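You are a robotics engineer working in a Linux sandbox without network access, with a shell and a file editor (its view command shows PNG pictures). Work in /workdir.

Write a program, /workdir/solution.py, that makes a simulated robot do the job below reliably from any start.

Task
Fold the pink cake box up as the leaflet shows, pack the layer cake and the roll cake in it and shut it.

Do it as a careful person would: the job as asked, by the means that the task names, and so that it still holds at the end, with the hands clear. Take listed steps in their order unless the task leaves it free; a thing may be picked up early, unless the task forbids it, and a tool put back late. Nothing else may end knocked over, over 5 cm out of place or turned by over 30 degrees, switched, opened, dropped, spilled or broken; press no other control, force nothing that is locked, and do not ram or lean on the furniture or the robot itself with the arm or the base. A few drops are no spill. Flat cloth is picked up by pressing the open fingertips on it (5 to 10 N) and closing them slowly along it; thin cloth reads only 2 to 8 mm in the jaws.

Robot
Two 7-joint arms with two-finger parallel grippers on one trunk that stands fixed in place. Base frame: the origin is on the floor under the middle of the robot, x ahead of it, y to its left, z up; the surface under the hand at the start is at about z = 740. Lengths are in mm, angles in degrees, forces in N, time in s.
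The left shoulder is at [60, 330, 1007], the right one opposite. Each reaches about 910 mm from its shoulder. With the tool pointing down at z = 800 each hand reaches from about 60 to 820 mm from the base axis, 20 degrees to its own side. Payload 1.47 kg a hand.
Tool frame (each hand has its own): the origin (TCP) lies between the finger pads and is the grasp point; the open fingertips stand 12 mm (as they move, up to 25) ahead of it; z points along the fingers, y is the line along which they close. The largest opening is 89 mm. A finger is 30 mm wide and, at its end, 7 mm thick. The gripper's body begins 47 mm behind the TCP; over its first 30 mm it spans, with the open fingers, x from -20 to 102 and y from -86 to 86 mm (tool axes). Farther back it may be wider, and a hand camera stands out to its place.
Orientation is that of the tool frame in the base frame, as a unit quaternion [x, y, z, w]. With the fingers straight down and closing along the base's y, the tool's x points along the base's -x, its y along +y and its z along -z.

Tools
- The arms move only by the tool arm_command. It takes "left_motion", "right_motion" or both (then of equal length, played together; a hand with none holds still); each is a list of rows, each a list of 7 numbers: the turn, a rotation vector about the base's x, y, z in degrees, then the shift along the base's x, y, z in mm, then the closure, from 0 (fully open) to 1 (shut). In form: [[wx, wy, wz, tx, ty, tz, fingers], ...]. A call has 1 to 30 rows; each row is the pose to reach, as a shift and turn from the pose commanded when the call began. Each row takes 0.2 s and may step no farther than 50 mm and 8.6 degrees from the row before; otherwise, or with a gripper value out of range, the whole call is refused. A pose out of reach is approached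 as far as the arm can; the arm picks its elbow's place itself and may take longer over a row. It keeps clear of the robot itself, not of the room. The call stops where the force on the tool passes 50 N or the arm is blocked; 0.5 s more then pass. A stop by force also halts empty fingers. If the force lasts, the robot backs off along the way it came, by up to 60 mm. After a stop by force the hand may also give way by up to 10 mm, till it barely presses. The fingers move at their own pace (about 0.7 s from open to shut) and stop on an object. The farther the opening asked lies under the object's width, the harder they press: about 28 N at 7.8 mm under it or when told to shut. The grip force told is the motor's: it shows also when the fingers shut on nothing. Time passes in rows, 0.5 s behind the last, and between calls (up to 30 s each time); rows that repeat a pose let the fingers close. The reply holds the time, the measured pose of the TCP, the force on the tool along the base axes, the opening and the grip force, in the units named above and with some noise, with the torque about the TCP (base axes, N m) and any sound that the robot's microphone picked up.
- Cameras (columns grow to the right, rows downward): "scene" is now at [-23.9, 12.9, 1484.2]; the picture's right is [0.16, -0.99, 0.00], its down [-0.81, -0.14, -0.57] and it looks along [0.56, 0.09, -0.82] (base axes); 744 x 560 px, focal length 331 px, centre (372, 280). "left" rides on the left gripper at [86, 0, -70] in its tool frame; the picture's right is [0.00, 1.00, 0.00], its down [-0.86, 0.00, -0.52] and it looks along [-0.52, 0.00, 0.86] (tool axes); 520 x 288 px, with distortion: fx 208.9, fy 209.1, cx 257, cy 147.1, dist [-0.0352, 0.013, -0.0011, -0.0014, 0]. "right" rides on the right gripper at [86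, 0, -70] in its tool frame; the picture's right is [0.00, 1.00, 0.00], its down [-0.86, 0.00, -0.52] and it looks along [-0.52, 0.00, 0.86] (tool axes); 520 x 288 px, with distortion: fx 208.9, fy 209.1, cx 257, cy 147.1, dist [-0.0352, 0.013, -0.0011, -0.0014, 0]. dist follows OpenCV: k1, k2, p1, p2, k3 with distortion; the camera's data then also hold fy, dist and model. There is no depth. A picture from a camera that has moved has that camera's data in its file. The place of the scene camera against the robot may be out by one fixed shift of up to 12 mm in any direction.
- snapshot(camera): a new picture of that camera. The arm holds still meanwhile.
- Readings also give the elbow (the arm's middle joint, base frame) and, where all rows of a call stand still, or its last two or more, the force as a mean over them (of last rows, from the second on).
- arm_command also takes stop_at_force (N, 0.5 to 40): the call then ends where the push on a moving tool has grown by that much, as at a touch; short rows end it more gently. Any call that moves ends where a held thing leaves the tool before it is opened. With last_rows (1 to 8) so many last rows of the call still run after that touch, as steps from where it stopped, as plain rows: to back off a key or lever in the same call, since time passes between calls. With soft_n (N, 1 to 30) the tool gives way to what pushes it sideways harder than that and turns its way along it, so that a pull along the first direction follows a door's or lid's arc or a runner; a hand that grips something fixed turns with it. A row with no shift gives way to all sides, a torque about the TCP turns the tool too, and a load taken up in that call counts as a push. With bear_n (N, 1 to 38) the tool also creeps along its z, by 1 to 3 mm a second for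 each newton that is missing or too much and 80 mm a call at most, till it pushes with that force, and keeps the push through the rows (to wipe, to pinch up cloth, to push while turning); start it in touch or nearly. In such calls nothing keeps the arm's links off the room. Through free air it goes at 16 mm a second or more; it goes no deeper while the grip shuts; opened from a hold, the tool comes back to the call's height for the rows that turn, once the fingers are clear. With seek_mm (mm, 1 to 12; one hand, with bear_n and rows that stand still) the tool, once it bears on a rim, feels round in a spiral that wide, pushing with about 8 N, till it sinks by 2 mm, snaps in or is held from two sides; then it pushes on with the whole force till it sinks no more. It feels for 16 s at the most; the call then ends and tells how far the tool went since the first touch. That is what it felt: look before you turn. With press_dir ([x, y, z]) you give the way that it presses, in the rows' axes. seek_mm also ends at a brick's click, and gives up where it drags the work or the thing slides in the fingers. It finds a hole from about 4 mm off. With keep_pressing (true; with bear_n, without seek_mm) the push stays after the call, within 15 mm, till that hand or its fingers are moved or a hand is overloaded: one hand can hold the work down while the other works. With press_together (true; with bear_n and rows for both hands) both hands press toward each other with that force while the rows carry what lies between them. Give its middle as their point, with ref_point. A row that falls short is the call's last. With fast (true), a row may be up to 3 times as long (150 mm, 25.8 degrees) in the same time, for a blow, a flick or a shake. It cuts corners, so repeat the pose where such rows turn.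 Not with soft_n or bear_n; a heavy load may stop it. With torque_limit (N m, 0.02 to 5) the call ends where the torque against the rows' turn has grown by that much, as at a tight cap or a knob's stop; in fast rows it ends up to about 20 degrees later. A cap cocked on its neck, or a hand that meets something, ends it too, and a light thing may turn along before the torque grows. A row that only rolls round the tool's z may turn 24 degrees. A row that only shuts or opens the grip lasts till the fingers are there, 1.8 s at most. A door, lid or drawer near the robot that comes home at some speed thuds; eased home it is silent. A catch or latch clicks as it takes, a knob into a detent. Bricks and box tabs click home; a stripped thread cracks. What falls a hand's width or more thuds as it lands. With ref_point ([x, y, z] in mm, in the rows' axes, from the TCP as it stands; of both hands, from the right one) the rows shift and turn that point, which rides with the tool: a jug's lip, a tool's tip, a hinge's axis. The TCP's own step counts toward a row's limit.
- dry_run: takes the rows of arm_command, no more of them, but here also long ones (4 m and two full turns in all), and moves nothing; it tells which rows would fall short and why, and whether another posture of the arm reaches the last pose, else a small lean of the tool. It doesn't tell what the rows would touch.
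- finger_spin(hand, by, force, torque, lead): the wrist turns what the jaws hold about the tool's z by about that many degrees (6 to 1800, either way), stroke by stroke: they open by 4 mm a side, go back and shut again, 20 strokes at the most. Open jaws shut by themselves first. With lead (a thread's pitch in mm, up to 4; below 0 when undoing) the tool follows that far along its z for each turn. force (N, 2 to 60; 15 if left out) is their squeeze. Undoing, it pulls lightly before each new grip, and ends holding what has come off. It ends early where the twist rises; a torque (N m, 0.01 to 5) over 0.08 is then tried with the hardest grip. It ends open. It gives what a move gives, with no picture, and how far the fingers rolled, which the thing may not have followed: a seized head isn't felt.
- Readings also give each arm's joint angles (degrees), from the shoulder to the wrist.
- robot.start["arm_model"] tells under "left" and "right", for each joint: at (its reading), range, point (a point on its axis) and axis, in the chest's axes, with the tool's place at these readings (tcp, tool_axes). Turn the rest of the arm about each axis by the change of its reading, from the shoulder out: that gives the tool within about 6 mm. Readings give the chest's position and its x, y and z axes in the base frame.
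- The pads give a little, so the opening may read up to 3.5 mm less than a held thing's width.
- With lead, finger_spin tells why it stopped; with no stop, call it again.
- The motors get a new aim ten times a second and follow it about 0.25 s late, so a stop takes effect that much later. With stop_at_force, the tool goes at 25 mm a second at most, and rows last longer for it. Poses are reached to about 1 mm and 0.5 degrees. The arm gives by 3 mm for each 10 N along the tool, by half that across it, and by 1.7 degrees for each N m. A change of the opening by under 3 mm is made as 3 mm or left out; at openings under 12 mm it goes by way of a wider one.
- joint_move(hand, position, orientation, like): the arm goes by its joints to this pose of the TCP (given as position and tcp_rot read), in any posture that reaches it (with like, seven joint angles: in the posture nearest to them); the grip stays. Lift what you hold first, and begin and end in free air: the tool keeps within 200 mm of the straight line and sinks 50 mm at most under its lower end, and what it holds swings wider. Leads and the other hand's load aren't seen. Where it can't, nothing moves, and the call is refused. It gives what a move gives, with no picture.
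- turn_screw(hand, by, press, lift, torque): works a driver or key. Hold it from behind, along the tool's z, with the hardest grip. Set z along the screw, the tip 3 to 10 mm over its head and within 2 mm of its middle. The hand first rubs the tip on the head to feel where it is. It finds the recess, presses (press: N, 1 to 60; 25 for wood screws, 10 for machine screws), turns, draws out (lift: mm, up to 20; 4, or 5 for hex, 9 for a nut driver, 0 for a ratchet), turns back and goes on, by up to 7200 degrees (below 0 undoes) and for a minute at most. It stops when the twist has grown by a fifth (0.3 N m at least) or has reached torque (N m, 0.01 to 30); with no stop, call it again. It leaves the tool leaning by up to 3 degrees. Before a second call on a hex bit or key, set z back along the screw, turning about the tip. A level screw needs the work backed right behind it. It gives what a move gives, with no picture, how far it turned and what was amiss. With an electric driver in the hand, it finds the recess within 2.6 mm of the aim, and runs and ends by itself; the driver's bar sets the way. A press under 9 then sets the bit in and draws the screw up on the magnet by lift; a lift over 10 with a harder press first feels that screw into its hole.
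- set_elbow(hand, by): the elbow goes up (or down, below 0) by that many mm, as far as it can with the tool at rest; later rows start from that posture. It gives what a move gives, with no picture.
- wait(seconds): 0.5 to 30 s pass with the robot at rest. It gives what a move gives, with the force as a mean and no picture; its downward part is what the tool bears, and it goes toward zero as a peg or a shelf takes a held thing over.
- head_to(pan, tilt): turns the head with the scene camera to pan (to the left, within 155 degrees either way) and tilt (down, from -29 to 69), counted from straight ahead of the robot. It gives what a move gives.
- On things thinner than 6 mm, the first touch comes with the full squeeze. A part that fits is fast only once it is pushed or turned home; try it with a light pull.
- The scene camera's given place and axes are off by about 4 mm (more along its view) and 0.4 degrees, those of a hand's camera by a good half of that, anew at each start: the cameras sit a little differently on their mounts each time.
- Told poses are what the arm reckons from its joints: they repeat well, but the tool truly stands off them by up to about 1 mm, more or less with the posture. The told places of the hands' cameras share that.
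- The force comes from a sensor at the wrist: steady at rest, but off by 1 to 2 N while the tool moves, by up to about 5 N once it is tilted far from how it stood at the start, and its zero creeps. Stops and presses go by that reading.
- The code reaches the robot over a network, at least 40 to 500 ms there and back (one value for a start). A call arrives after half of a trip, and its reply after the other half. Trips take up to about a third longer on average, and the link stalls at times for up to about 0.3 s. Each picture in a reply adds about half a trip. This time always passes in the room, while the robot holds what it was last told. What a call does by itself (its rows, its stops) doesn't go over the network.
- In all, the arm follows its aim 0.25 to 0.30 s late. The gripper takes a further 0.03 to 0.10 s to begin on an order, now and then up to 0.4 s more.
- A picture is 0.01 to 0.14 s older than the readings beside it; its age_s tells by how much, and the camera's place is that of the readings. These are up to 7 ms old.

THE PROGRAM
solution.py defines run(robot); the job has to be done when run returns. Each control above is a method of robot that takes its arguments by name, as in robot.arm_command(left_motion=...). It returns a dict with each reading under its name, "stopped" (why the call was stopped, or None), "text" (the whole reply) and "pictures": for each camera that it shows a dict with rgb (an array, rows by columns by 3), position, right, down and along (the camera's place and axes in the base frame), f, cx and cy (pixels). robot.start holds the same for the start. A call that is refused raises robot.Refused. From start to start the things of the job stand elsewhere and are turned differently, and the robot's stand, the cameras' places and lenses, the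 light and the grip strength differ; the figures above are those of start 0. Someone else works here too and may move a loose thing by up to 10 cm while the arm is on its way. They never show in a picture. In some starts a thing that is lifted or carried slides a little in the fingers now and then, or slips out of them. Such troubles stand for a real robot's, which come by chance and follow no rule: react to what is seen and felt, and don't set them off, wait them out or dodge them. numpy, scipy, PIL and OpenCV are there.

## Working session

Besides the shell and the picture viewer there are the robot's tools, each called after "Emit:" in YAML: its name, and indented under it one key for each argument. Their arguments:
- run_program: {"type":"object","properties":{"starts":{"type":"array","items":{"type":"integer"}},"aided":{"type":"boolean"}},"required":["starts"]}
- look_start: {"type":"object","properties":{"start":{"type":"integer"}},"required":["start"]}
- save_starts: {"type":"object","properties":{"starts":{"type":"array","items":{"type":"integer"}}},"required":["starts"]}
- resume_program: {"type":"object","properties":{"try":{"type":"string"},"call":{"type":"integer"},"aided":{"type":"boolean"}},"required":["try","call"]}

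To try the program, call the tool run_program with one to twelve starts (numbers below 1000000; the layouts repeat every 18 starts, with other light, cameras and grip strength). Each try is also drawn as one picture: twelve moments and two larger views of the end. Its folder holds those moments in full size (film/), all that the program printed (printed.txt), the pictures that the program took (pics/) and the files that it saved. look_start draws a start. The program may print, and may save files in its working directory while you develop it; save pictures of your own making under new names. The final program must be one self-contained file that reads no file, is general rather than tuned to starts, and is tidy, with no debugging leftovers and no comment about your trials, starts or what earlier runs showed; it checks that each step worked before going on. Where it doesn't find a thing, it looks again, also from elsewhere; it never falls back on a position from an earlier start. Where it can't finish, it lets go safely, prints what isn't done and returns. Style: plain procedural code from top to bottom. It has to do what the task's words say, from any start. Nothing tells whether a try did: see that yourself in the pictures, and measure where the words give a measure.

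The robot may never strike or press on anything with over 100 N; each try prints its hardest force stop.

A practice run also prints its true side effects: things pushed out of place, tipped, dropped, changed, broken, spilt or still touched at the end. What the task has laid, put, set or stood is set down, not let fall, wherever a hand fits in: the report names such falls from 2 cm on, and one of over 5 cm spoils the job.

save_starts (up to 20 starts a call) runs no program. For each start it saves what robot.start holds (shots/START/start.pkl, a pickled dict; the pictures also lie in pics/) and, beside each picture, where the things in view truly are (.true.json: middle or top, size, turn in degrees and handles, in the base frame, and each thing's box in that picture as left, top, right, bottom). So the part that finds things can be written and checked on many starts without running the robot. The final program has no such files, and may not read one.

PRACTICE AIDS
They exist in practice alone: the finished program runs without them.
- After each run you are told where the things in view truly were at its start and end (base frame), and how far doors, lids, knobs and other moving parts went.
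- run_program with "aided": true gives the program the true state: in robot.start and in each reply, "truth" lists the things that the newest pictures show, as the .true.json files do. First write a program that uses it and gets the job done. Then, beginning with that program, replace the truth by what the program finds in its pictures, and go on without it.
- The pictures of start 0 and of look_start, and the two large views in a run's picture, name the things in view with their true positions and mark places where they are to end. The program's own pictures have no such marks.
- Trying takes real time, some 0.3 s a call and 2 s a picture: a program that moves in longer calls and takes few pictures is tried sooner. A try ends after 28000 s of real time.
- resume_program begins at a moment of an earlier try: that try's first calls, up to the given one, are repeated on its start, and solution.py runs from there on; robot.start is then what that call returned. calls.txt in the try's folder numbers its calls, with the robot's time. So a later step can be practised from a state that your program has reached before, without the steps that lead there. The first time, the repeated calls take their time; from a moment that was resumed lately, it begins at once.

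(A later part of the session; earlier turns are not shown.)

```bash
cd /workdir && cat src/e_steps.py
```

```text
# ---------------------------------------------------------------- laying the blank out

def push_board(s, name, direction, distance):
    """Pushes a board along one of its axes with two fingertips."""
    board = state['boards'][name]
    half = np.abs(direction @ turn(board[3])[:, :2]) @ BOARD_SIZE / 2
    yaw = s * ((s * np.degrees(np.arctan2(direction[1], direction[0])) + 135) % 180 - 135)
    start = vec(*board[:2], 5) - direction * (half + 28)
    poses = [start + (0, 0, 110), start, start + direction * (12.5 + distance), start + direction * distance,
             start + direction * distance + (0, 0, 110)]
    goals = [waypoint(tip, down(yaw), 55, (0, 0, 0)) for tip in poses]
    play({s: goals[:1]})
    play({s: goals[1:]}, mm=10)


def uncover(name):
    """Pushes a board that lies on the blank off it, the shortest way, while the other hand holds the blank."""
    board, outline = state['boards'][name], placed(BLANK, state['pose'])
    s = 1 if board[1] > state['pose'][1] else -1
    directions = [turn(board[3] + quarter)[:, 0] for quarter in (0, 90, 180, 270)]
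    distance, direction = next((d, way) for d in range(4, 400, 4) for way in directions
                               if gap(outline, board + np.r_[way * d, 0], BOARD_SIZE) > 8)
    path(-s, [((0, -s * 20, 60), down(), 0)])
    press(-s, 0, -s * 20, down(), 0, 6)
    push_board(s, name, direction, distance)
    state['pushes'].append((s, name, direction, distance))
    shift(-s, vec(0, 0, 80))
    state['boards'][name] = find_cake(name)


def overhang(v):
    """How far the front wall juts over the table's edge, all across a finger at v."""
    return state['edge'] - placed(vec((-121.5, v - 8), (-121.5, v + 8)), state['pose'])[:, 0].max()


def lifting_place():
    """The v at which the front wall juts out best for a finger to get under it."""
    return min((-70, -55, -40, -25, 25, 40, 55, 70), key=lambda v: abs(overhang(v) - 24) + 0.05 * abs(abs(v) - 50))


def drag():
    """Strokes the blank toward the table's edge with light fingertips, of whose way it follows about half."""
    pose, way = state['pose'], np.clip(max(overhang(50), overhang(-50)) - 24, -70, 40)
    move = max((vec(way, aside, 0) for aside in range(-40, 41, 4)),
               key=lambda move: sum(min(room(pose + share * move), 10) for share in (0.2, 0.5, 1.2)) - 0.05 * abs(move[1]))
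    path(-1, [((70, 0, 60), down(), 89)])
    press(-1, 70, 0, down(), 89, 1.5)
    position, R, _ = state[-1]
    play({-1: [(position + 2 * move, R, 89)]}, mm=12)
    shift(-1, vec(0, 0, 50))


# ---------------------------------------------------------------- front and back

def raise_front():
    """Folds the overhanging front wall from below, far past upright because it springs back."""
    v = lifting_place()
    wrist_y = placed(vec(-270, v), state['pose'])[1]
    s, R = 1 if wrist_y < 0 else -1, down(0, 35, np.interp(wrist_y, (-190, -70, 70, 190), (-25, 0, 0, 25)))

    def under(angle, reach, depth=0):
        c, n = cos_sin(angle)
        return vec(-63.6 - reach * c, v, reach * n) + depth * R[:, 2] - 15.5 * R[:, 0], R
    path(-s, [((45, 0.6 * v, 60), lean(0, 10, -s * 10))])
    press(-s, 45, 0.6 * v, lean(0, 10, -s * 10), 0, 9)
    swing(s, waypoint((-150, v, 100), R))
    path(s, [under(0, 65, -30), under(0, 65, 18), under(0, 60, 18)], mm=20)
    path(s, [under(t, 59, 18) for t in range(5, 51, 5)] + [under(t, 43) for t in np.linspace(58, 148, 16)])
    call('wait', seconds=20)
    path(s, [under(110, 46), under(75, 50), ((-100, v, 80), R), ((-110, s * 110, 130), down())])
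    shift(-s, vec(0, 0, 100))


def front_pose(s, h, opening=0, u=-63.6):
    return vec(u, s * 35, h), down(-s * 90), opening


def pinch_front(s):
    path(s, [front_pose(s, 110, 49, -73), front_pose(s, 30, 49, -73)])
    path(s, [front_pose(s, 30, 27, -66), front_pose(s, 31)], hold=3)
    holds(s, 1, 3.5, 'the front wall')


def holds(s, least, most, what):
    if not least < reading(s, 'gripper_width') < most:
        raise RuntimeError('the %s hand does not hold %s' % (HAND[s], what))


def carry(s, pose):
    state['pose'] = pose
    path(s, [front_pose(s, 31.5)], mm=25, deg=5, hold=1, loaded=True)
    holds(s, 1, 3.5, 'the front wall')


def release_front(s):
    path(s, [front_pose(s, 30.5), front_pose(s, 31, 44, -66)], hold=2)
    path(s, [front_pose(s, 110, 44, -68)])


def move_box(pose):
    pinch_front(-1)
    carry(-1, pose)
    release_front(-1)


def behind_lid(s, angle, v=71):
    """Shut fingers reaching in from the side, under the tuck flap as lid and back wall turn up together."""
    c, n = cos_sin(angle)
    gap_under = 20 * abs(c) + 10 * n
    tip = vec(63.6 + 208 * c + gap_under * n, s * v, 208 * n - gap_under * c - np.interp(angle, (60, 100), (11, 0)))
    return tip, down(-s * np.interp(angle, (30, 70), (100, 90)), 50)


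def lift_lid(pose):
    """Tips the blank over the table's edge, so that the other hand gets under the lid and can bend it up."""
    def tipped(angle, opening=0, back=0):
        tip, R, _ = front_pose(-1, 31)
        return rot((0, -1, 0), angle) @ (tip - R[:, 2] * back), rot((0, -1, 0), angle) @ R, opening
    pinch_front(-1)
    carry(-1, pose)
    tip, R = vec(274, 58, 25), down(-102, 68)
    swing(1, waypoint(tip + (0, 60, 110), R))
    path(-1, [tipped(t) for t in (4, 8, 12, 15, 18)], hold=1, loaded=True)
    holds(-1, 1, 3.5, 'the front wall')
    path(1, [(tip + (10, 60, 50), R), (tip + (9, 45, 8), R), (tip, R)], mm=20)
    path(-1, [tipped(t) for t in (15, 13, 11.5)], hold=1)
    path(-1, [tipped(11.5, 36)], hold=2)
    path(-1, [tipped(11.5, 36, 60), ((10, -10, 85), lean(90, -20)), ((30, -10, 25), lean(90, -20))])
    path(-1, [((30, -10, -3), lean(90, -20))], mm=6)
    path(1, [behind_lid(1, t) for t in (*range(25, 97, 5), 85, 70, 55, 40, 28)]
         + [behind_lid(1, 28, 125), behind_lid(1, 50, 200)])
    shift(-1, vec(0, 0, 110))


def hold_side(s):
    """Presses a flat side wall onto the table with open fingers."""
    R = lean(s * 90, 0, s * 14)
    path(s, [((0, s * 205, 90), R, 89)])
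    press(s, 0, s * 188, R, 89, 4.5)


def raise_back():
    hold_side(-1)
    path(1, [behind_lid(1, 50, 200), behind_lid(1, 20, 130), behind_lid(1, 20)])
    path(1, [behind_lid(1, t) for t in range(25, 151, 5)])
    call('wait', seconds=25)
    path(1, [behind_lid(1, t) for t in (135, 120, 105, 90, 75, 62)] + [behind_lid(1, 62, 200)])
    shift(-1, vec(0, 0, 110))


def against(name, folds, u, v, R, half=(15.5, 10)):
    """Shut fingertips that touch the outside of a panel at this point of it."""
    point, axes = on_panel(name, folds, u, v)
    return point - axes[:, 2] * (1 + np.abs(axes[:, 2] @ R[:, :2]) @ half), R


def fold_ears(s):
    """Folds the ears of both walls right over, so that they spring back to a little inside the side's line."""
    def ear(wall, angle):
        name = '%s %s ear' % (HAND[s], wall)
        if wall == 'back':
            R, leaning, u = lean(s * 20, np.interp(angle, (0, 90), (-15, -30)), s * 52), (78, 86, 80, 70), 87.6
        else:
            R, leaning, u = lean(-s * 60, 0, s * 10), (78, 88, 84, 74), -87.6
        return against(name, {wall: np.interp(angle, (0, 30, 90, 160), leaning), name: angle}, u, s * 133.4, R)
    hold_side(-s)
    for wall, ways_in, ways_out in (('back', ((20, 70, 80), (20, 40, 28), (20, 0, 0)), ((-35, 0, 10), (-60, 20, 55))),
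                                    ('front', ((-20, 0, 75), (-20, 0, 0)), ((25, 0, 10), (25, 0, 60)))):
        tip, R = ear(wall, 0)
        path(s, [(tip + vec(*way) * (1, s, 1), R) for way in ways_in] + [ear(wall, t) for t in range(0, 171, 10)])
        call('wait', seconds=2)
        tip, R = ear(wall, 170)
        path(s, [(tip + vec(*way) * (1, s, 1), R) for way in ways_out])
    path(s, [((-60, s * 170, 110), R)])
    shift(-s, vec(0, 0, 110))


# ---------------------------------------------------------------- the side walls

def beside(s, corner, slant, opening=0):
    """Jaws across side s, slanting outward; corner is the (v, h) of the outer fingertip's pad."""
    c, n = cos_sin(slant)
    R = rot((-s, 0, 0), slant) @ lean(0, -np.interp(slant, (40, 65), (13, 0)))
    return vec(-32, s * (corner[0] - opening / 2 * c), corner[1] + opening / 2 * n), R, opening


def tipped_up(v, h, tilt):
    """Where a point gets to when the box is tipped about its far bottom edge."""
    c, n = cos_sin(tilt)
    return vec(-95.8 + (v + 95.8) * c - h * n, (v + 95.8) * n + h * c)


def under_side(s, v, h, tilt):
    return beside(s, tipped_up(v, h, tilt) + 7 * vec(*cos_sin(70)) * (1, -1), 70)


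def rolling(s, angle):
    """One finger stays outside the wall while the other takes the inner wall over its top.

    It pushes close to the two creases at first, so that the outer one of them gives way before the inner one.
    """
    reach = np.interp(angle, (50, 90, 115, 140, 155), (22, 17, 17, 36, 48))
    c, n = cos_sin(angle)
    inner = vec(np.interp(angle, (0, 90, 180), (96.8, 93, 90)) - reach * n, np.interp(angle, (0, 90, 180), (59, 60, 59)) + reach * c)
    outer = vec(97.5, min(46, inner[1]))
    across = inner - outer
    return beside(s, outer, np.degrees(np.arctan2(across[1], -across[0])), np.linalg.norm(across))


def roll_inner_wall(s):
    """Rolls the raised wall's inner half over the ears and seats its tabs. True if it then stands firm."""
    path(s, [beside(s, (98, 46), 80, opening) for opening in (0, 17, 34, 34)])
    path(s, [rolling(s, t) for t in range(15, 146, 5)])
    call('wait', seconds=10)
    path(s, [rolling(s, t) for t in (150, 155, 160)])
    path(s, [beside(s, (93.5, 13), 0)], hold=4)
    path(s, [beside(s, (98, 14), 0, 10)], hold=5)
    path(s, [beside(s, (105, 16), 0, 24)], hold=3)
    path(s, [beside(s, (105, 72), 0, 24), beside(s, (93, 72), 0)], hold=2)
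    unloaded = reading(s, 'force')[2]
    path(s, [beside(s, (93, 64), 0), beside(s, (93, 57.5), 0)], mm=4, hold=8)
    firm = reading(s, 'force')[2] > unloaded + 5
    path(s, [beside(s, (93, 110), 0), beside(s, (200, 130), 0)])
    return firm


def fold_side(s):
    """Raises a side wall and rolls it over the ears.

    The other hand holds the far side, by its ears or by its finished wall, and tips the box
    so that the fingers get under the flat wall.
    """
    walled, side = -s in state['walled'], HAND[s]

    def clamp(h, opening=0, tilt=0, v=93.4):
        v, h = tipped_up(-v, h + (22.2 if walled else 2.2), tilt)
        return vec(4, s * v, h), rot((s, 0, 0), tilt) @ lean(s * 180, -8), opening

    def outside(angle, reach, tilt=0):
        c, n = cos_sin(angle)
        return under_side(s, 95.8 + reach * c + n, 1 + reach * n - c, tilt)
    tip, R, opening = clamp(4, 36, v=94)
    way_in = [(tip + (-70, -s * 20, 120), down(s * 90), opening)] + [
        (tip + offset, R, opening) for offset in ((-40, 0, 100), (-8, 0, 60), (0, 0, 4))]
    aside = ((0, s * 230, 165), down(-s * 45, 30))
    path(-s, way_in)
    if not walled:
        path(-s, [(tip - (0, 0, 4), R, opening)], mm=3)
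        path(s, [aside, behind_lid(s, 58, 200)] + [behind_lid(s, t) for t in (58, 65, 75, 85, 89, 92)])
    path(-s, [clamp(1.5, 26), clamp(2.5, 16), clamp(3)], hold=3)
    holds(-s, *((5, 8) if walled else (1, 3.5)), 'the far side')
    if not walled:
        path(s, [behind_lid(s, 80), behind_lid(s, 70), behind_lid(s, 70, 200), aside])

    path(s, [beside(s, (250, 120), 50), under_side(s, 240, -18, 12)])
    path(-s, [clamp(3.5, 0, 12)], mm=10, deg=3, hold=1, loaded=True)
    path(s, [under_side(s, v, h, 12) for v, h in ((203, -14), (200, 0), (192, 24), (176, 42), (155, 48))], mm=15)
    stages = ((45, 62, 9), (55, 52, 5), (65, 48, 2), (72, 47, 0), (80, 47, 0), (90, 47, 0))
    play({-s: [waypoint(*clamp(3.5 if tilt else 2.5, 0, tilt)) for _, _, tilt in stages],
          s: [waypoint(*outside(*stage)) for stage in stages]}, mm=6, deg=2)
    state['folds'].update({side + ' outer': 50, side + ' top': 40, side + ' inner': 55})
    for again in (False, True, True):
        if again:
            path(s, [beside(s, (200, 90), 50)] + [outside(t, 47) for t in (25, 45, 60, 72, 80, 90)], mm=15)
        if roll_inner_wall(s):
            state['walled'].add(s)
            break
    path(-s, [clamp(8, 40, v=94)], hold=2)
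    path(-s, way_in[2::-1])


# ---------------------------------------------------------------- the lid's flaps

def fold_tuck():
    """Creases the tuck flap only a little past square: its spring is what keeps the lid shut."""
    def grip(angle, opening=0, out=0):
        point, axes = on_panel('tuck', {'back': 90, 'tuck': angle}, 272.7, -66)
        z = unit(vec(0, 1, 0) - 0.2 * axes[:, 0])
        x = unit(z * (axes[:, 0] @ z) - axes[:, 0])
        return point - z * out, np.column_stack([x, np.cross(z, x), z]), opening
    pinch_front(1)
    path(-1, [((20, -220, 220), lean(0, 0, -70), 44), grip(0, 44, 130), grip(0, 44, 60), grip(0, 44)])
    path(-1, [grip(0)], hold=3)
    holds(-1, 1, 3.5, 'the tuck flap')
    path(-1, [grip(t) for t in (*range(5, 101, 5), *range(95, 59, -5))])
    path(-1, [grip(60, 36)], hold=2)
    path(-1, [grip(60, 36, 110), ((40, -220, 190), lean(0, 0, -60))])
    release_front(1)


def fold_wing(s):
    """Folds a wing of the lid right over, so that it springs back to square."""
    name = HAND[s] + ' wing'

    def wing(angle):
        folds = {'back': np.interp(angle, (60, 160), (90, 86.5)), 'lid': np.interp(angle, (0, 20, 90, 160), (0, 8, 0, -6)), name: angle}
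        return against(name, folds, 163, s * 119.5, lean(s * 20, np.interp(angle, (0, 90), (0, -30)), s * 52))
    pinch_front(-s)
    tip, R = wing(0)
    path(s, [(tip + (20, s * 80, 40), R), (tip + (20, 0, 0), R)] + [wing(t) for t in range(0, 171, 10)])
    call('wait', seconds=10)
    tip, R = wing(170)
    path(s, [(tip + (-35, 0, 0), R), (tip + (-65, s * 15, 5), R), ((-30, s * 200, 140), R)])
    release_front(-s)


# ---------------------------------------------------------------- the cakes

GRIP_OPENING = {'layer cake': 35.3, 'roll cake': 36}
TIPS_ABOVE_FOOT = {'layer cake': 9, 'roll cake': 13}


def grasp(s, name, place):
    """Comes down on a cake, looking again on the way, and grips it too gently to dent it."""
    def over(height, opening):
        return waypoint((*place[:2], height), down(s * ((s * place[3] + 135) % 180 - 135)), opening, (0, 0, 0))
    height = 135
    for _ in range(6):
        play({s: [over(height, 70)]}, hold=2)
        seen = cake_in(photograph(HAND[s]), name, place, (130, 130), 3)
        if seen is None:
            raise RuntimeError('the hand camera does not show the ' + name)
        steady, place = np.linalg.norm(seen[:2] - place[:2]) < 7, seen
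        if steady and height == 66:
            break
        height = 66 if steady or height == 135 else 135
    else:
        raise RuntimeError('the %s does not stay in place' % name)
    play({s: [over(56, 64)]})
    play({s: [over(20, 64), over(3, 64)]}, mm=6, stop_at_force=2.5)
    if tips_height(s) > BOARD_HEIGHT + 12:
        raise RuntimeError('the fingers came down on top of the ' + name)
    foot, opening = BOARD_HEIGHT if tips_height(s) > 6 else 0, GRIP_OPENING[name]
    for _ in range(3):
        play({s: [over(foot + TIPS_ABOVE_FOOT[name], 47)]}, hold=3)
        play({s: [over(foot + TIPS_ABOVE_FOOT[name] + 0.5, opening)]}, hold=4)
        if reading(s, 'gripper_force') > 1.9:
            return
        opening -= 2
    raise RuntimeError('the fingers do not feel the ' + name)


def hold_offset(s, name):
    """How far the held cake lies off the fingers' middle, along the tool's x."""
    position, R = measured(s)
    guess = vec(*position[:2], TABLE + tips_height(s) - TIPS_ABOVE_FOOT[name], np.degrees(np.arctan2(R[1, 0], R[0, 0])))
    seen = cake_in(photograph(HAND[s]), name, guess, (40, 40))
    if not holds_cake(s):
        raise RuntimeError('the %s is not in the fingers' % name)
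    return 0 if seen is None else (seen[:3] - position) @ R[:, 0]


def stow(s, name, u):
    """Takes a lifted cake round the lid's wing, lowers it into the box and lets go."""
    R, floor = down(-s * 90), 2.5 + TIPS_ABOVE_FOOT[name]

    def carry_by(*stops, **options):
        return path(s, [((u, v, floor + up), R, state[s][2]) for u, v, up in stops], loaded=True, **options)
    u_now, v_now = in_box_frame(measured(s)[0])
    carry_by((u_now, s * max(abs(v_now), 215), 40), (-60, s * 215, 40), mm=25, deg=7, hold=1)
    pose, _, filled = box_in(photograph('scene'), {})
    if filled < WELL_SEEN:
        raise RuntimeError('the box is not to be seen')
    state['pose'], v = pose, s * hold_offset(s, name)
    carry_by((-66, s * 200, 82), (-66, v, 82), (-26, v, 80), (-22, v, 64), mm=22, hold=1)
    carry_by((u - 2, v, 40), (u, v, 20), (u, v, 0), mm=15, stop_at_force=5)
    if tips_height(s) > floor + 10:
        raise RuntimeError('something is in the way of the ' + name)
    shift(s, vec(0, 0, 0), 44, hold=3)
    path(s, [((u, v, 46), R, 44)], mm=12)
    path(s, [((-24, v, 70), R, 44), ((-66, v, 100), R), ((-66, s * 150, 130), R)])


def pack(name, u):
    """Sets a cake down across the box, or else back where it was."""
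    place = find_cake(name)
    s = 1 if place[1] > state['pose'][1] else -1
    grasp(s, name, place)
    home, R, opening = state[s]
    try:
        shift(s, vec(0, 0, 30), mm=10, loaded=True)
        stow(s, name, u)
    except RuntimeError:
        if holds_cake(s):
            u_now, v_now = in_box_frame(measured(s)[0])
            way_out = ((u_now - 6, v_now), (-66, v_now), (-66, s * 215)) if abs(v_now) < 200 else ()
            path(s, [((*stop, 96), down(-s * 90), opening) for stop in way_out], mm=22, loaded=True)
            play({s: [(home + (0, 0, up), R, opening) for up in (40, 20, 0)]}, mm=20, hold=1, loaded=True)
        raise


def push_cake_back(name):
    """Pushes a cake to the back of the box, where the lid leaves the hand no room to set it down.

    The right hand bears on a side wall meanwhile. The left fingers feel their way down past the front wall.
    """
    v, R = in_box_frame(state['packed'][name])[1], down(90)
    path(-1, [beside(-1, (200, 130), 50), beside(-1, (85, 76), 62)])
    if not path(-1, [beside(-1, (85, 52), 62)], stop_at_force=3):
        raise RuntimeError('the side wall was not felt')
    shift(-1, vec(0, 0, -2))
    path(1, [((-66, 150, 120), R), ((-66, v, 100), R), ((-42, v, 70), R), ((-42, v, 52), R)], mm=25)
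    if all(path(1, [((u, v, 47), R), ((u, v, 27), R)], stop_at_force=4) for u in range(-50, -37, 3)):
        raise RuntimeError('there is no room for the fingers before the ' + name)
    path(1, [((-34, v, 27), R), ((14, v, 24), lean(90, -14)), ((4, v, 27), lean(90, -14))], mm=8)
    path(1, [((-24, v, 70), R), ((-66, v, 100), R), ((-66, 150, 130), R)])
    path(-1, [beside(-1, (90, 80), 62), beside(-1, (200, 130), 50)])


# ---------------------------------------------------------------- shutting

def tuck_in(s):
    """One hand swings the tuck flap in past the front wall while the other rolls the lid down."""
    R = lean(-s * 90, -55)

    def on_tuck(lid, tuck, reach=36):
        return against('tuck', {'back': 90, 'lid': lid, 'tuck': tuck}, 245.7 + reach, 0, R, (15.5, 7))

    def on_lid(lid, back=0):
        """The fingers stand behind the hinge and stop the box from sliding; their knuckle holds the lid."""
        c, n = cos_sin(lid - 32)
        return vec(64.6 + back + 18 * n + 11 * c, 0, 59.5 - 18 * c + 11 * n), lean(s * 90, 32 - lid)
    swing(s, waypoint((-140, 0, 230), R))
    path(s, [((-140, 0, 70), R), ((-110, 0, 40), R), ((-73, 0, 32), R)], mm=30)
    path(-s, [((130, -s * 190, 110), down(s * 90)), ((130, -s * 120, 50), down(s * 90)), on_lid(32, 54)])
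    path(-s, [on_lid(t) for t in (32, 40, 48, 55)], mm=8, deg=3)
    path(s, [((-135, 0, 60), R), ((-135, 0, 160), R), on_tuck(55, 0)])
    path(s, [on_tuck(55, t) for t in range(20, 115, 4)], mm=4)
    stages = ((60, 114), (64, 114), (68, 112, 30), (72, 104, 22), (76, 60, 22))
    play({-s: [waypoint(*on_lid(stage[0])) for stage in stages], s: [waypoint(*on_tuck(*stage)) for stage in stages]}, mm=3, deg=1.5)
    path(s, [((-135, 0, 60), R)])
    path(-s, [on_lid(84)], deg=2)
    shift(-s, vec(0, 0, 50))
    path(-s, [((60, -s * 60, 170), down(s * 90))])
    path(s, [((-140, 0, 230), R)])
    swing(s, park_pose(s))


def shut_lid():
    """Tucks the flap in unless it is in, then holds the lid home for a while so that its crease sets."""
    s = 1 if state['pose'][1] < 0 else -1
    if not folded('lid', 66):
        tuck_in(s)
    path(-s, [((-45, 0, 150), down(s * 90)), ((-45, 0, 85), down(s * 90))])
    path(-s, [((-45, 0, 56), down(s * 90))], mm=3, stop_at_force=10)
    call('wait', seconds=10)
    shift(-s, vec(0, 0, 110))
```

```bash
cd /workdir && cat src/f_run.py src/c_eyes.py src/d_find.py
```

```text
# ---------------------------------------------------------------- the job

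def attempt(what, step, arguments, done, expected=(), tries=3):
    """Does a step, looks at the box and does the step again until done() holds."""
    state['task'] = what
    for _ in range(tries):
        try:
            step(*arguments)
            park(*HAND)
        except (RuntimeError, state['robot'].Refused) as trouble:
            print('Trouble while trying to %s: %s' % (what, trouble))
            retreat()
        look(expected)
        if done():
            return
    raise RuntimeError('it did not work in %d tries' % tries)


def folded(name, least, most=180):
    return least <= state['folds'].get(name, 0) <= most


def near(pose, mm, degrees):
    return bool(np.all(np.abs(state['pose'] - pose) <= (*np.broadcast_to(mm, 2), degrees)))


def juts_out():
    return 17 < overhang(lifting_place()) < max(32, state['edge'] - 215)


def ears_folded(s):
    """Seen from the robot an ear lies before other card, so the hand's camera checks from the side."""
    names = HAND[s] + ' front ear', HAND[s] + ' back ear'
    state['folds'][names[0]] = 0
    state['folds'][names[0]] = box_in(photograph(HAND[s]), {names[0]: 92}, 16, 0)[1][names[0]]
    return all(folded(name, 70, 125) for name in names)


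def lay_out():
    """Finds everything, frees the blank and drags it until its front wall overhangs the table."""
    call('head_to', pan=0, tilt=57)
    stand_aside()
    look(span=280, swing_by=90)
    attempt('measure the blank', survey, (), lambda: 'edge' in state)
    state['boards'] = {name: find_cake(name) for name in CAKE_HEIGHT}
    for name in CAKE_HEIGHT:
        def clear():
            return gap(placed(BLANK, state['pose']), state['boards'][name], BOARD_SIZE) > -4
        if not clear():
            attempt('push the board off the blank', uncover, (name,), clear)
    if not juts_out():
        attempt('drag the blank to the edge', drag, (), juts_out, tries=10)


def fold_box():
    attempt('raise the front wall', raise_front, (), lambda: folded('front', 60, 110), {'front': 83})
    pose = roomy_pose([state['edge'] + 2], 0, 90, hands=area(232, 365, 0, 262))
    attempt('lift the lid', lift_lid, (pose,), lambda: folded('back', 22), {'back': 34, 'lid': 0})
    pose = roomy_pose(np.maximum(state['edge'] + 72, np.arange(360, 421, 10)), 0, 12, area(-65, 65, -216, 216),
                      np.vstack([area(-124, 120, -312, 312), area(-92, 72, -396, 396), area(232, 300, 50, 200)]))
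    attempt('move the box off the edge', move_box, (pose,), lambda: near(pose, 20, 5), {'back': 34})
    attempt('raise the back wall', raise_back, (), lambda: folded('back', 72, 100), {'back': 81, 'lid': 0})
    for s, side in HAND.items():
        ears = {side + ' front ear': 92, side + ' back ear': 90}
        attempt('fold the %s ears' % side, fold_ears, (s,), lambda: ears_folded(s),
                {**ears, 'back': 75, 'front': 68})
    attempt('straighten the front wall', move_box, (pose,), lambda: near(pose, 20, 5), {'front': 87, 'back': 75})
    for s, side in HAND.items():
        wall = {side + ' outer': 90, side + ' top': 90, side + ' inner': 90, side + ' front ear': 90, side + ' back ear': 90}
        attempt('fold the %s wall' % side, fold_side, (s,),
                lambda: s in state['walled'] and folded(side + ' outer', 80), {**wall, 'back': 89})
    pose = roomy_pose([max(state['edge'] + 115, 450)], 0, 60, area(-65, 80, -140, 140), area(-130, 120, -200, 200))
    attempt('move the box back', move_box, (pose,), lambda: near(pose, 20, 5), {'back': 89})
    attempt('fold the tuck flap', fold_tuck, (), lambda: folded('tuck', 30), {'tuck': 49, 'back': 87, 'lid': 0})
    for s, side in HAND.items():
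        attempt('fold the %s wing' % side, fold_wing, (s,), lambda: folded(side + ' wing', 87),
                {side + ' wing': 90, 'back': 84, 'lid': -2})


def packed(name, least_u, most_u):
    """Whether the cake lies across the box, with its middle within these bounds."""
    x, y, yaw = state['pose']
    seen = cake_in(photograph('scene'), name, vec(x, y, TABLE + 2, yaw + 90), (64, 40))
    if seen is None:
        return False
    state['packed'][name] = seen
    u, v = in_box_frame(seen)
    return least_u < u < most_u and abs(v) < 26 and abs((seen[3] - yaw) % 180 - 90) < 20


def lid_shut():
    """Seen from above a lid that stands ajar looks shut, so a hand's camera checks from the side."""
    path(1, [((-22, 230, 50), lean(0, 0, 55))], hold=2)
    view = photograph('left')
    park(1)

    def folds(lid):
        return {**state['folds'], 'lid': lid, 'tuck': np.interp(lid, (62, 72), (55, 90))}
    fits = [fit(view, 'card', lambda numbers: box_faces(numbers[:3], folds(numbers[3])), (*state['pose'], lid),
                (4, 4, 1, 6), vec(2, 2, 2, 0.5)) for lid in (90, 75, 50, 20)]
    numbers, _, filled = max(fits, key=lambda found: found[1])
    state['folds'] = folds(numbers[3])
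    look()
    return filled > WELL_SEEN and folded('lid', 85)


def pack_and_shut():
    for s, name, direction, distance in state['pushes'][::-1]:
        if distance > 25:
            attempt('push the board back', push_board, (s, name, -direction, distance), lambda: True)
    attempt('pack the layer cake', pack, ('layer cake', -10), lambda: packed('layer cake', -45, 52), tries=5)
    attempt('push the layer cake back', push_cake_back, ('layer cake',), lambda: packed('layer cake', 34, 52))
    attempt('pack the roll cake', pack, ('roll cake', -19), lambda: packed('roll cake', -45, 5), tries=5)
    attempt('shut the lid', shut_lid, (), lid_shut, {'lid': 85, 'tuck': 90, 'back': 90}, tries=5)


def run(robot):
    state.clear()
    state.update(robot=robot, reading=robot.start, task='find the things', pose=vec(480, 0, 0), folds={},
                 correction=np.zeros(4), pushes=[], walled=set(), woods={}, packed={})
    for s in HAND:
        state[s] = (*measured(s), 89)
    try:
        lay_out()
        fold_box()
        pack_and_shut()
        print('The box is folded, packed and shut.')
    except (RuntimeError, robot.Refused) as trouble:
        print('Not done: could not %s (%s); the steps after it are left undone.' % (state['task'], trouble))
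        retreat()


# ---------------------------------------------------------------- seeing

FINE = 3
WOOD = vec(0.26, -0.36)


def wood_hue(hues):
    wood = WOOD
    for _ in range(4):
        alike = hues[np.linalg.norm(hues - wood, axis=2) < 0.17]
        wood = np.median(alike, axis=0) if len(alike) > 400 else wood
    return wood


def develop(picture, woods):
    """A picture freed of distortion, with how much each pixel looks like each thing (-1 to 1).

    The table's hue in all pictures of this camera so far (woods) tells its colour cast.
    """
    K = vec((picture['f'], 0, picture['cx']), (0, picture.get('fy', picture['f']), picture['cy']), (0, 0, 1))
    rgb = cv2.undistort(picture['rgb'], K, vec(*picture.get('dist', (0, 0, 0, 0, 0))))
    light = np.log(cv2.GaussianBlur(rgb.astype(np.float32), (0, 0), 0.8) + 4)
    hues = light[..., ::2] - light[..., 1:2]
    woods.append(wood_hue(hues[::3, ::3]))
    red, blue = np.moveaxis(np.float32(hues + WOOD - np.median(woods, axis=0)), 2, 0)
    lit = (light[..., 0] - 3.8) / 0.3
    likeness = {
        'card': [(blue + 0.13) / 0.2, (red + 0.6 * blue - 0.12) / 0.1, (0.55 - red + blue) / 0.2, (0.68 - red) / 0.15, lit],
        'wood': [(red - blue - 0.24) / 0.12, lit + 1],
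        'layer cake': [(red + blue - 0.78) / 0.25, (blue - 0.04) / 0.1],
        'roll cake': [(-red - 0.6 * blue - 0.24) / 0.12, (-0.25 - blue) / 0.15]}
    view = {name: np.clip(np.min(tests, axis=0), -1, 1) for name, tests in likeness.items()}
    for name in CAKE_HEIGHT:
        # A cake tells neither for nor against the box, nor glare for or against a cake.
        view['card'] = np.maximum(view['card'], np.minimum(view[name], 0))
        view[name] = np.maximum(view[name], np.clip((light[..., 1] - 4.85) / 0.2, -1, 0))
    view.update(K=K, eye=vec(*picture['position']), axes=np.column_stack([picture['right'], picture['down'], picture['along']]))
    return view


def project(view, points):
    local = (points - view['eye']) @ view['axes']
    return (local[..., :2] / np.maximum(local[..., 2:], 10)) @ view['K'][:2, :2] + view['K'][:2, 2]


def sample(view, thing, points):
    pixels = project(view, points).astype(np.float32)
    return cv2.remap(view[thing], pixels[..., 0], pixels[..., 1], cv2.INTER_LINEAR, borderValue=0)


def cover_counter(view, thing, faces):
    """A function that sums the likeness under the silhouette of faces near the given ones."""
    pixels = project(view, np.vstack(faces))
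    size = view[thing].shape[::-1]
    low = np.clip(pixels.min(0) - 45, 0, np.subtract(size, 2)).astype(int)
    high = np.clip(pixels.max(0) + 45, low + 2, size).astype(int)
    patch = cv2.resize(view[thing][low[1]:high[1], low[0]:high[0]], None, fx=FINE, fy=FINE)
    ends = np.cumsum([len(face) for face in faces])[:-1]

    def cover(faces):
        corners = (project(view, np.vstack(faces)) - low + 0.5) * FINE - 0.5
        mask = np.zeros(patch.shape, np.uint8)
        for outline in np.split(np.int32(np.round(np.clip(corners, -2e4, 2e4) * 16)), ends):
            cv2.fillPoly(mask, [outline], 1, shift=4)
        count = cv2.countNonZero(mask)
        return cv2.mean(patch, mask)[0] * count / FINE ** 2, count / FINE ** 2
    return cover


def climb(worth, start, steps, halvings=5):
    """Pattern search for the highest worth, along single and paired directions."""
    best, top = vec(*start), worth(vec(*start))
    single = np.diag(vec(*steps))
    paired = [single[i] + s * single[j] for i in range(min(3, len(best))) for j in range(i + 1, len(best)) for s in (1, -1)]
    for scale in 0.5 ** np.arange(halvings + 1):
        for sweep in range(12):
            before = top
            for direction in list(single) + (paired if sweep else []):
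                for sign in (scale, -scale):
                    while (value := worth(best + sign * direction)) > top:
                        best, top = best + sign * direction, value
            if sweep and top - before < 0.5:
                break
    return best


def fit(view, thing, shape, start, steps, pull=0):
    """Fits shape(numbers) to the view; also tells the likeness under its silhouette, summed and as a mean."""
    cover = cover_counter(view, thing, shape(vec(*start)))
    best = climb(lambda numbers: cover(shape(numbers))[0] - np.sum(pull * np.abs(numbers - start)), start, steps)
    worth, pixels = cover(shape(best))
    return best, worth, worth / max(pixels, 1)


def search(view, thing, spots, guess, span, swing_by):
    """The (x, y, yaw) near a guess at which most of these spots have the thing's colour."""
    shifts = np.mgrid[-span[0]:span[0] + 1:8, -span[1]:span[1] + 1:8, 0:1].reshape(3, -1).T + vec(*guess[:2], 0)
    found = []
    for yaw in guess[2] + np.arange(-swing_by, swing_by + 1, 6):
        worth = sample(view, thing, shifts[:, None] + spots @ turn(yaw).T).sum(1)
        found.append((worth.max(), *shifts[worth.argmax(), :2], yaw))
    return vec(*max(found)[1:])


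# ---------------------------------------------------------------- finding things

CAKE_HEIGHT = {'layer cake': 34, 'roll cake': 35}
CAKE_SIZE, BOARD_SIZE, BOARD_HEIGHT = vec(140, 42), vec(180, 100), 12
WELL_SEEN = 0.2


def photograph(camera):
    view = develop(state['robot'].snapshot(camera=camera)['pictures'][camera], state['woods'].setdefault(camera, []))
    if camera == 'scene':
        correct(view, state['correction'])
    else:
        for thing in ('card', 'wood'):
            view[thing][165:, 225:295] = view[thing][225:, 190:330] = view[thing][250:] = 0
    return view


def correct(view, correction):
    view['eye'], view['axes'] = view['eye'] + correction[:3], turn(correction[3]) @ view['axes']
    return view


def card_spots(folds):
    return np.vstack([face + k * (face.mean(0) - face) for face in box_faces((0, 0, 0), folds) for k in (0.15, 0.5)])


def box_in(view, expected, span=120, swing_by=30):
    """The box's pose and folds in a view, and how well it fills its silhouette.

    The named folds are tried both as expected and as they were before; the latter must fit clearly better to win.
    """
    names = list(expected)

    def folds(angles):
        return {**state['folds'], **dict(zip(names, angles))}

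    def best_fit(angles):
        poses = [search(view, 'card', card_spots(folds(angles)), state['pose'], (span, span), swing_by), state['pose']]
        return max((fit(view, 'card', lambda numbers: box_faces(numbers[:3], folds(numbers[3:])), np.r_[pose, angles],
                        [6, 6, 2] + [16] * len(names), vec(0, 0, 0, *[0.2] * len(names))) for pose in poses),
                   key=lambda result: result[1])
    found = best_fit(list(expected.values()))
    before = best_fit([state['folds'].get(name, 0) for name in names]) if names else found
    numbers, _, filled = before if before[1] > found[1] + 60 else found
    return numbers[:3], folds(numbers[3:]), filled


def look(expected=(), span=120, swing_by=30):
    """Updates the box's pose, and the folds that are expected to have changed."""
    for _ in range(2):
        pose, folds, filled = box_in(photograph('scene'), dict(expected), span, swing_by)
        if filled > WELL_SEEN:
            state['pose'], state['folds'] = pose, folds
            return
        stand_aside()
        span, swing_by = 280, 90
    raise RuntimeError('the box is not to be seen')


def table_edge(view, near):
    """The x of the table's front edge, where the wood ends."""
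    xs, ys = np.arange(180, near[0] - 40), near[1] + np.arange(-280, 280, 4)
    points = np.stack(np.broadcast_arrays(xs[:, None], ys, TABLE), -1)
    wood = np.where(sample(view, 'card', points) > -0.5, 0, sample(view, 'wood', points))
    return xs[np.argmin(np.cumsum(wood.sum(1)))] + 3


def survey():
    """Measures the flat blank and the table's edge with a hand camera, and corrects the scene camera by it.

    Two views from opposite sides cancel the errors of the hand camera's mount.
    """
    s, poses, edges = 1 if state['pose'][1] > 40 else -1, [], []
    above = (*state['pose'][:2], 0)
    for way in (1, -1):
        play({s: [waypoint((30, 0, 240), down(), 0, above), waypoint((30, way * 15, 240), down(90 * way, 6), 0, above)]}, hold=2)
        view = photograph(HAND[s])
        poses.append(box_in(view, {})[0])
        edges.append(table_edge(view, poses[-1]))
    park(s)
    if np.linalg.norm(poses[0] - poses[1]) > 20:
        raise RuntimeError('the two views of the blank disagree')
    # Glare can hide the wood near the edge, which only ever makes the edge seem farther.
    state['pose'], state['edge'] = np.mean(poses, 0), min(np.mean(edges), min(edges) + 4)
    state['correction'] = np.zeros(4)
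    view, faces = photograph('scene'), box_faces(state['pose'], {})
    cover = cover_counter(view, 'card', faces)

    def worth(c):
        return cover([(face - view['eye'] - c[:3]) @ turn(c[3]) + view['eye'] for face in faces])[0] - 0.2 * abs(c[2])
    state['correction'] = climb(worth, np.zeros(4), (4, 4, 4, 0.3))


def cake_faces(name, place):
    """The coloured faces of a cake at (x, y, height of its underside, yaw)."""
    if name == 'layer cake':
        half, section = 67, vec((-19.5, 31), (-19.5, 34), (19.5, 34), (19.5, 31))
    else:
        half, section = 69, vec(*[(21 * c, 17.5 + 17.5 * n) for c, n in map(cos_sin, range(0, 360, 30))])
    ends = [np.c_[np.full(len(section), end), section] @ turn(place[3]).T + place[:3] for end in (-half, half)]
    return ends + [vec(ends[0][i - 1], ends[0][i], ends[1][i], ends[1][i - 1]) for i in range(len(section))]


def cake_in(view, name, guess, span, rise=0):
    """Where the view shows the cake near the guess, or None. With rise, its height is fitted too."""
    spots = np.mgrid[-60:61:20, -12:13:12, 0:1].reshape(3, -1).T + vec(0, 0, guess[2] + CAKE_HEIGHT[name] - 3)
    x, y, yaw = search(view, name, spots, guess[[0, 1, 3]], span, 90)
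    place, _, filled = fit(view, name, lambda p: cake_faces(name, p), (x, y, guess[2], yaw), (4, 4, rise, 3))
    return place if filled > WELL_SEEN else None


def find_cake(name):
    """Looks over the whole table with the scene camera, then with the hands' cameras."""
    stand_aside()
    guess = vec(600, 0, TABLE + BOARD_HEIGHT, 0)
    place = cake_in(photograph('scene'), name, guess, (350, 650))
    for s in HAND:
        if place is None:
            play({s: [(vec(520, s * 400, 1080), down(0, 25), 0)]}, hold=2)
            place = cake_in(photograph(HAND[s]), name, guess, (350, 650))
    if place is None:
        raise RuntimeError('the %s is not to be seen' % name)
    return place


def gap(points, place, size):
    """Least distance from the points to a rectangle at (x, y, height, yaw); below 0 inside it."""
    out = np.abs((points[:, :2] - place[:2]) @ turn(place[3])[:2, :2]) - size / 2
    return np.min(np.linalg.norm(np.maximum(out, 0), axis=1) + np.minimum(out.max(1), 0))


def area(u_from, u_to, v_from, v_to):
    return np.mgrid[u_from:u_to:30j, v_from:v_to:50j].reshape(2, -1).T


BLANK = np.vstack([np.linspace(panel[3][i - 1], panel[3][i], 12) for panel in PANELS.values() for i in range(len(panel[3]))])


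def placed(points, pose):
    return points @ turn(pose[2])[:2, :2].T + pose[:2]


def in_box_frame(point):
    return (point[:2] - state['pose'][:2]) @ turn(state['pose'][2])[:2, :2]


def room(pose, card=BLANK, hands=BLANK):
    """How far the card keeps from the boards, and the hands' low reach from the cakes on them."""
    return min(min(gap(placed(card, pose), board, BOARD_SIZE), gap(placed(hands, pose), board, CAKE_SIZE))
               for board in state['boards'].values())


def roomy_pose(xs, y, leeway, card=BLANK, hands=BLANK):
    """A square pose with room to work in, at the farthest of these x and as near to y as can be."""
    return max((vec(x, y + aside, 0) for x in xs for aside in range(-leeway, leeway + 1, 6)),
               key=lambda pose: min(room(pose, card, hands), 22) + 0.03 * pose[0] - 0.1 * abs(pose[1] - y))
```

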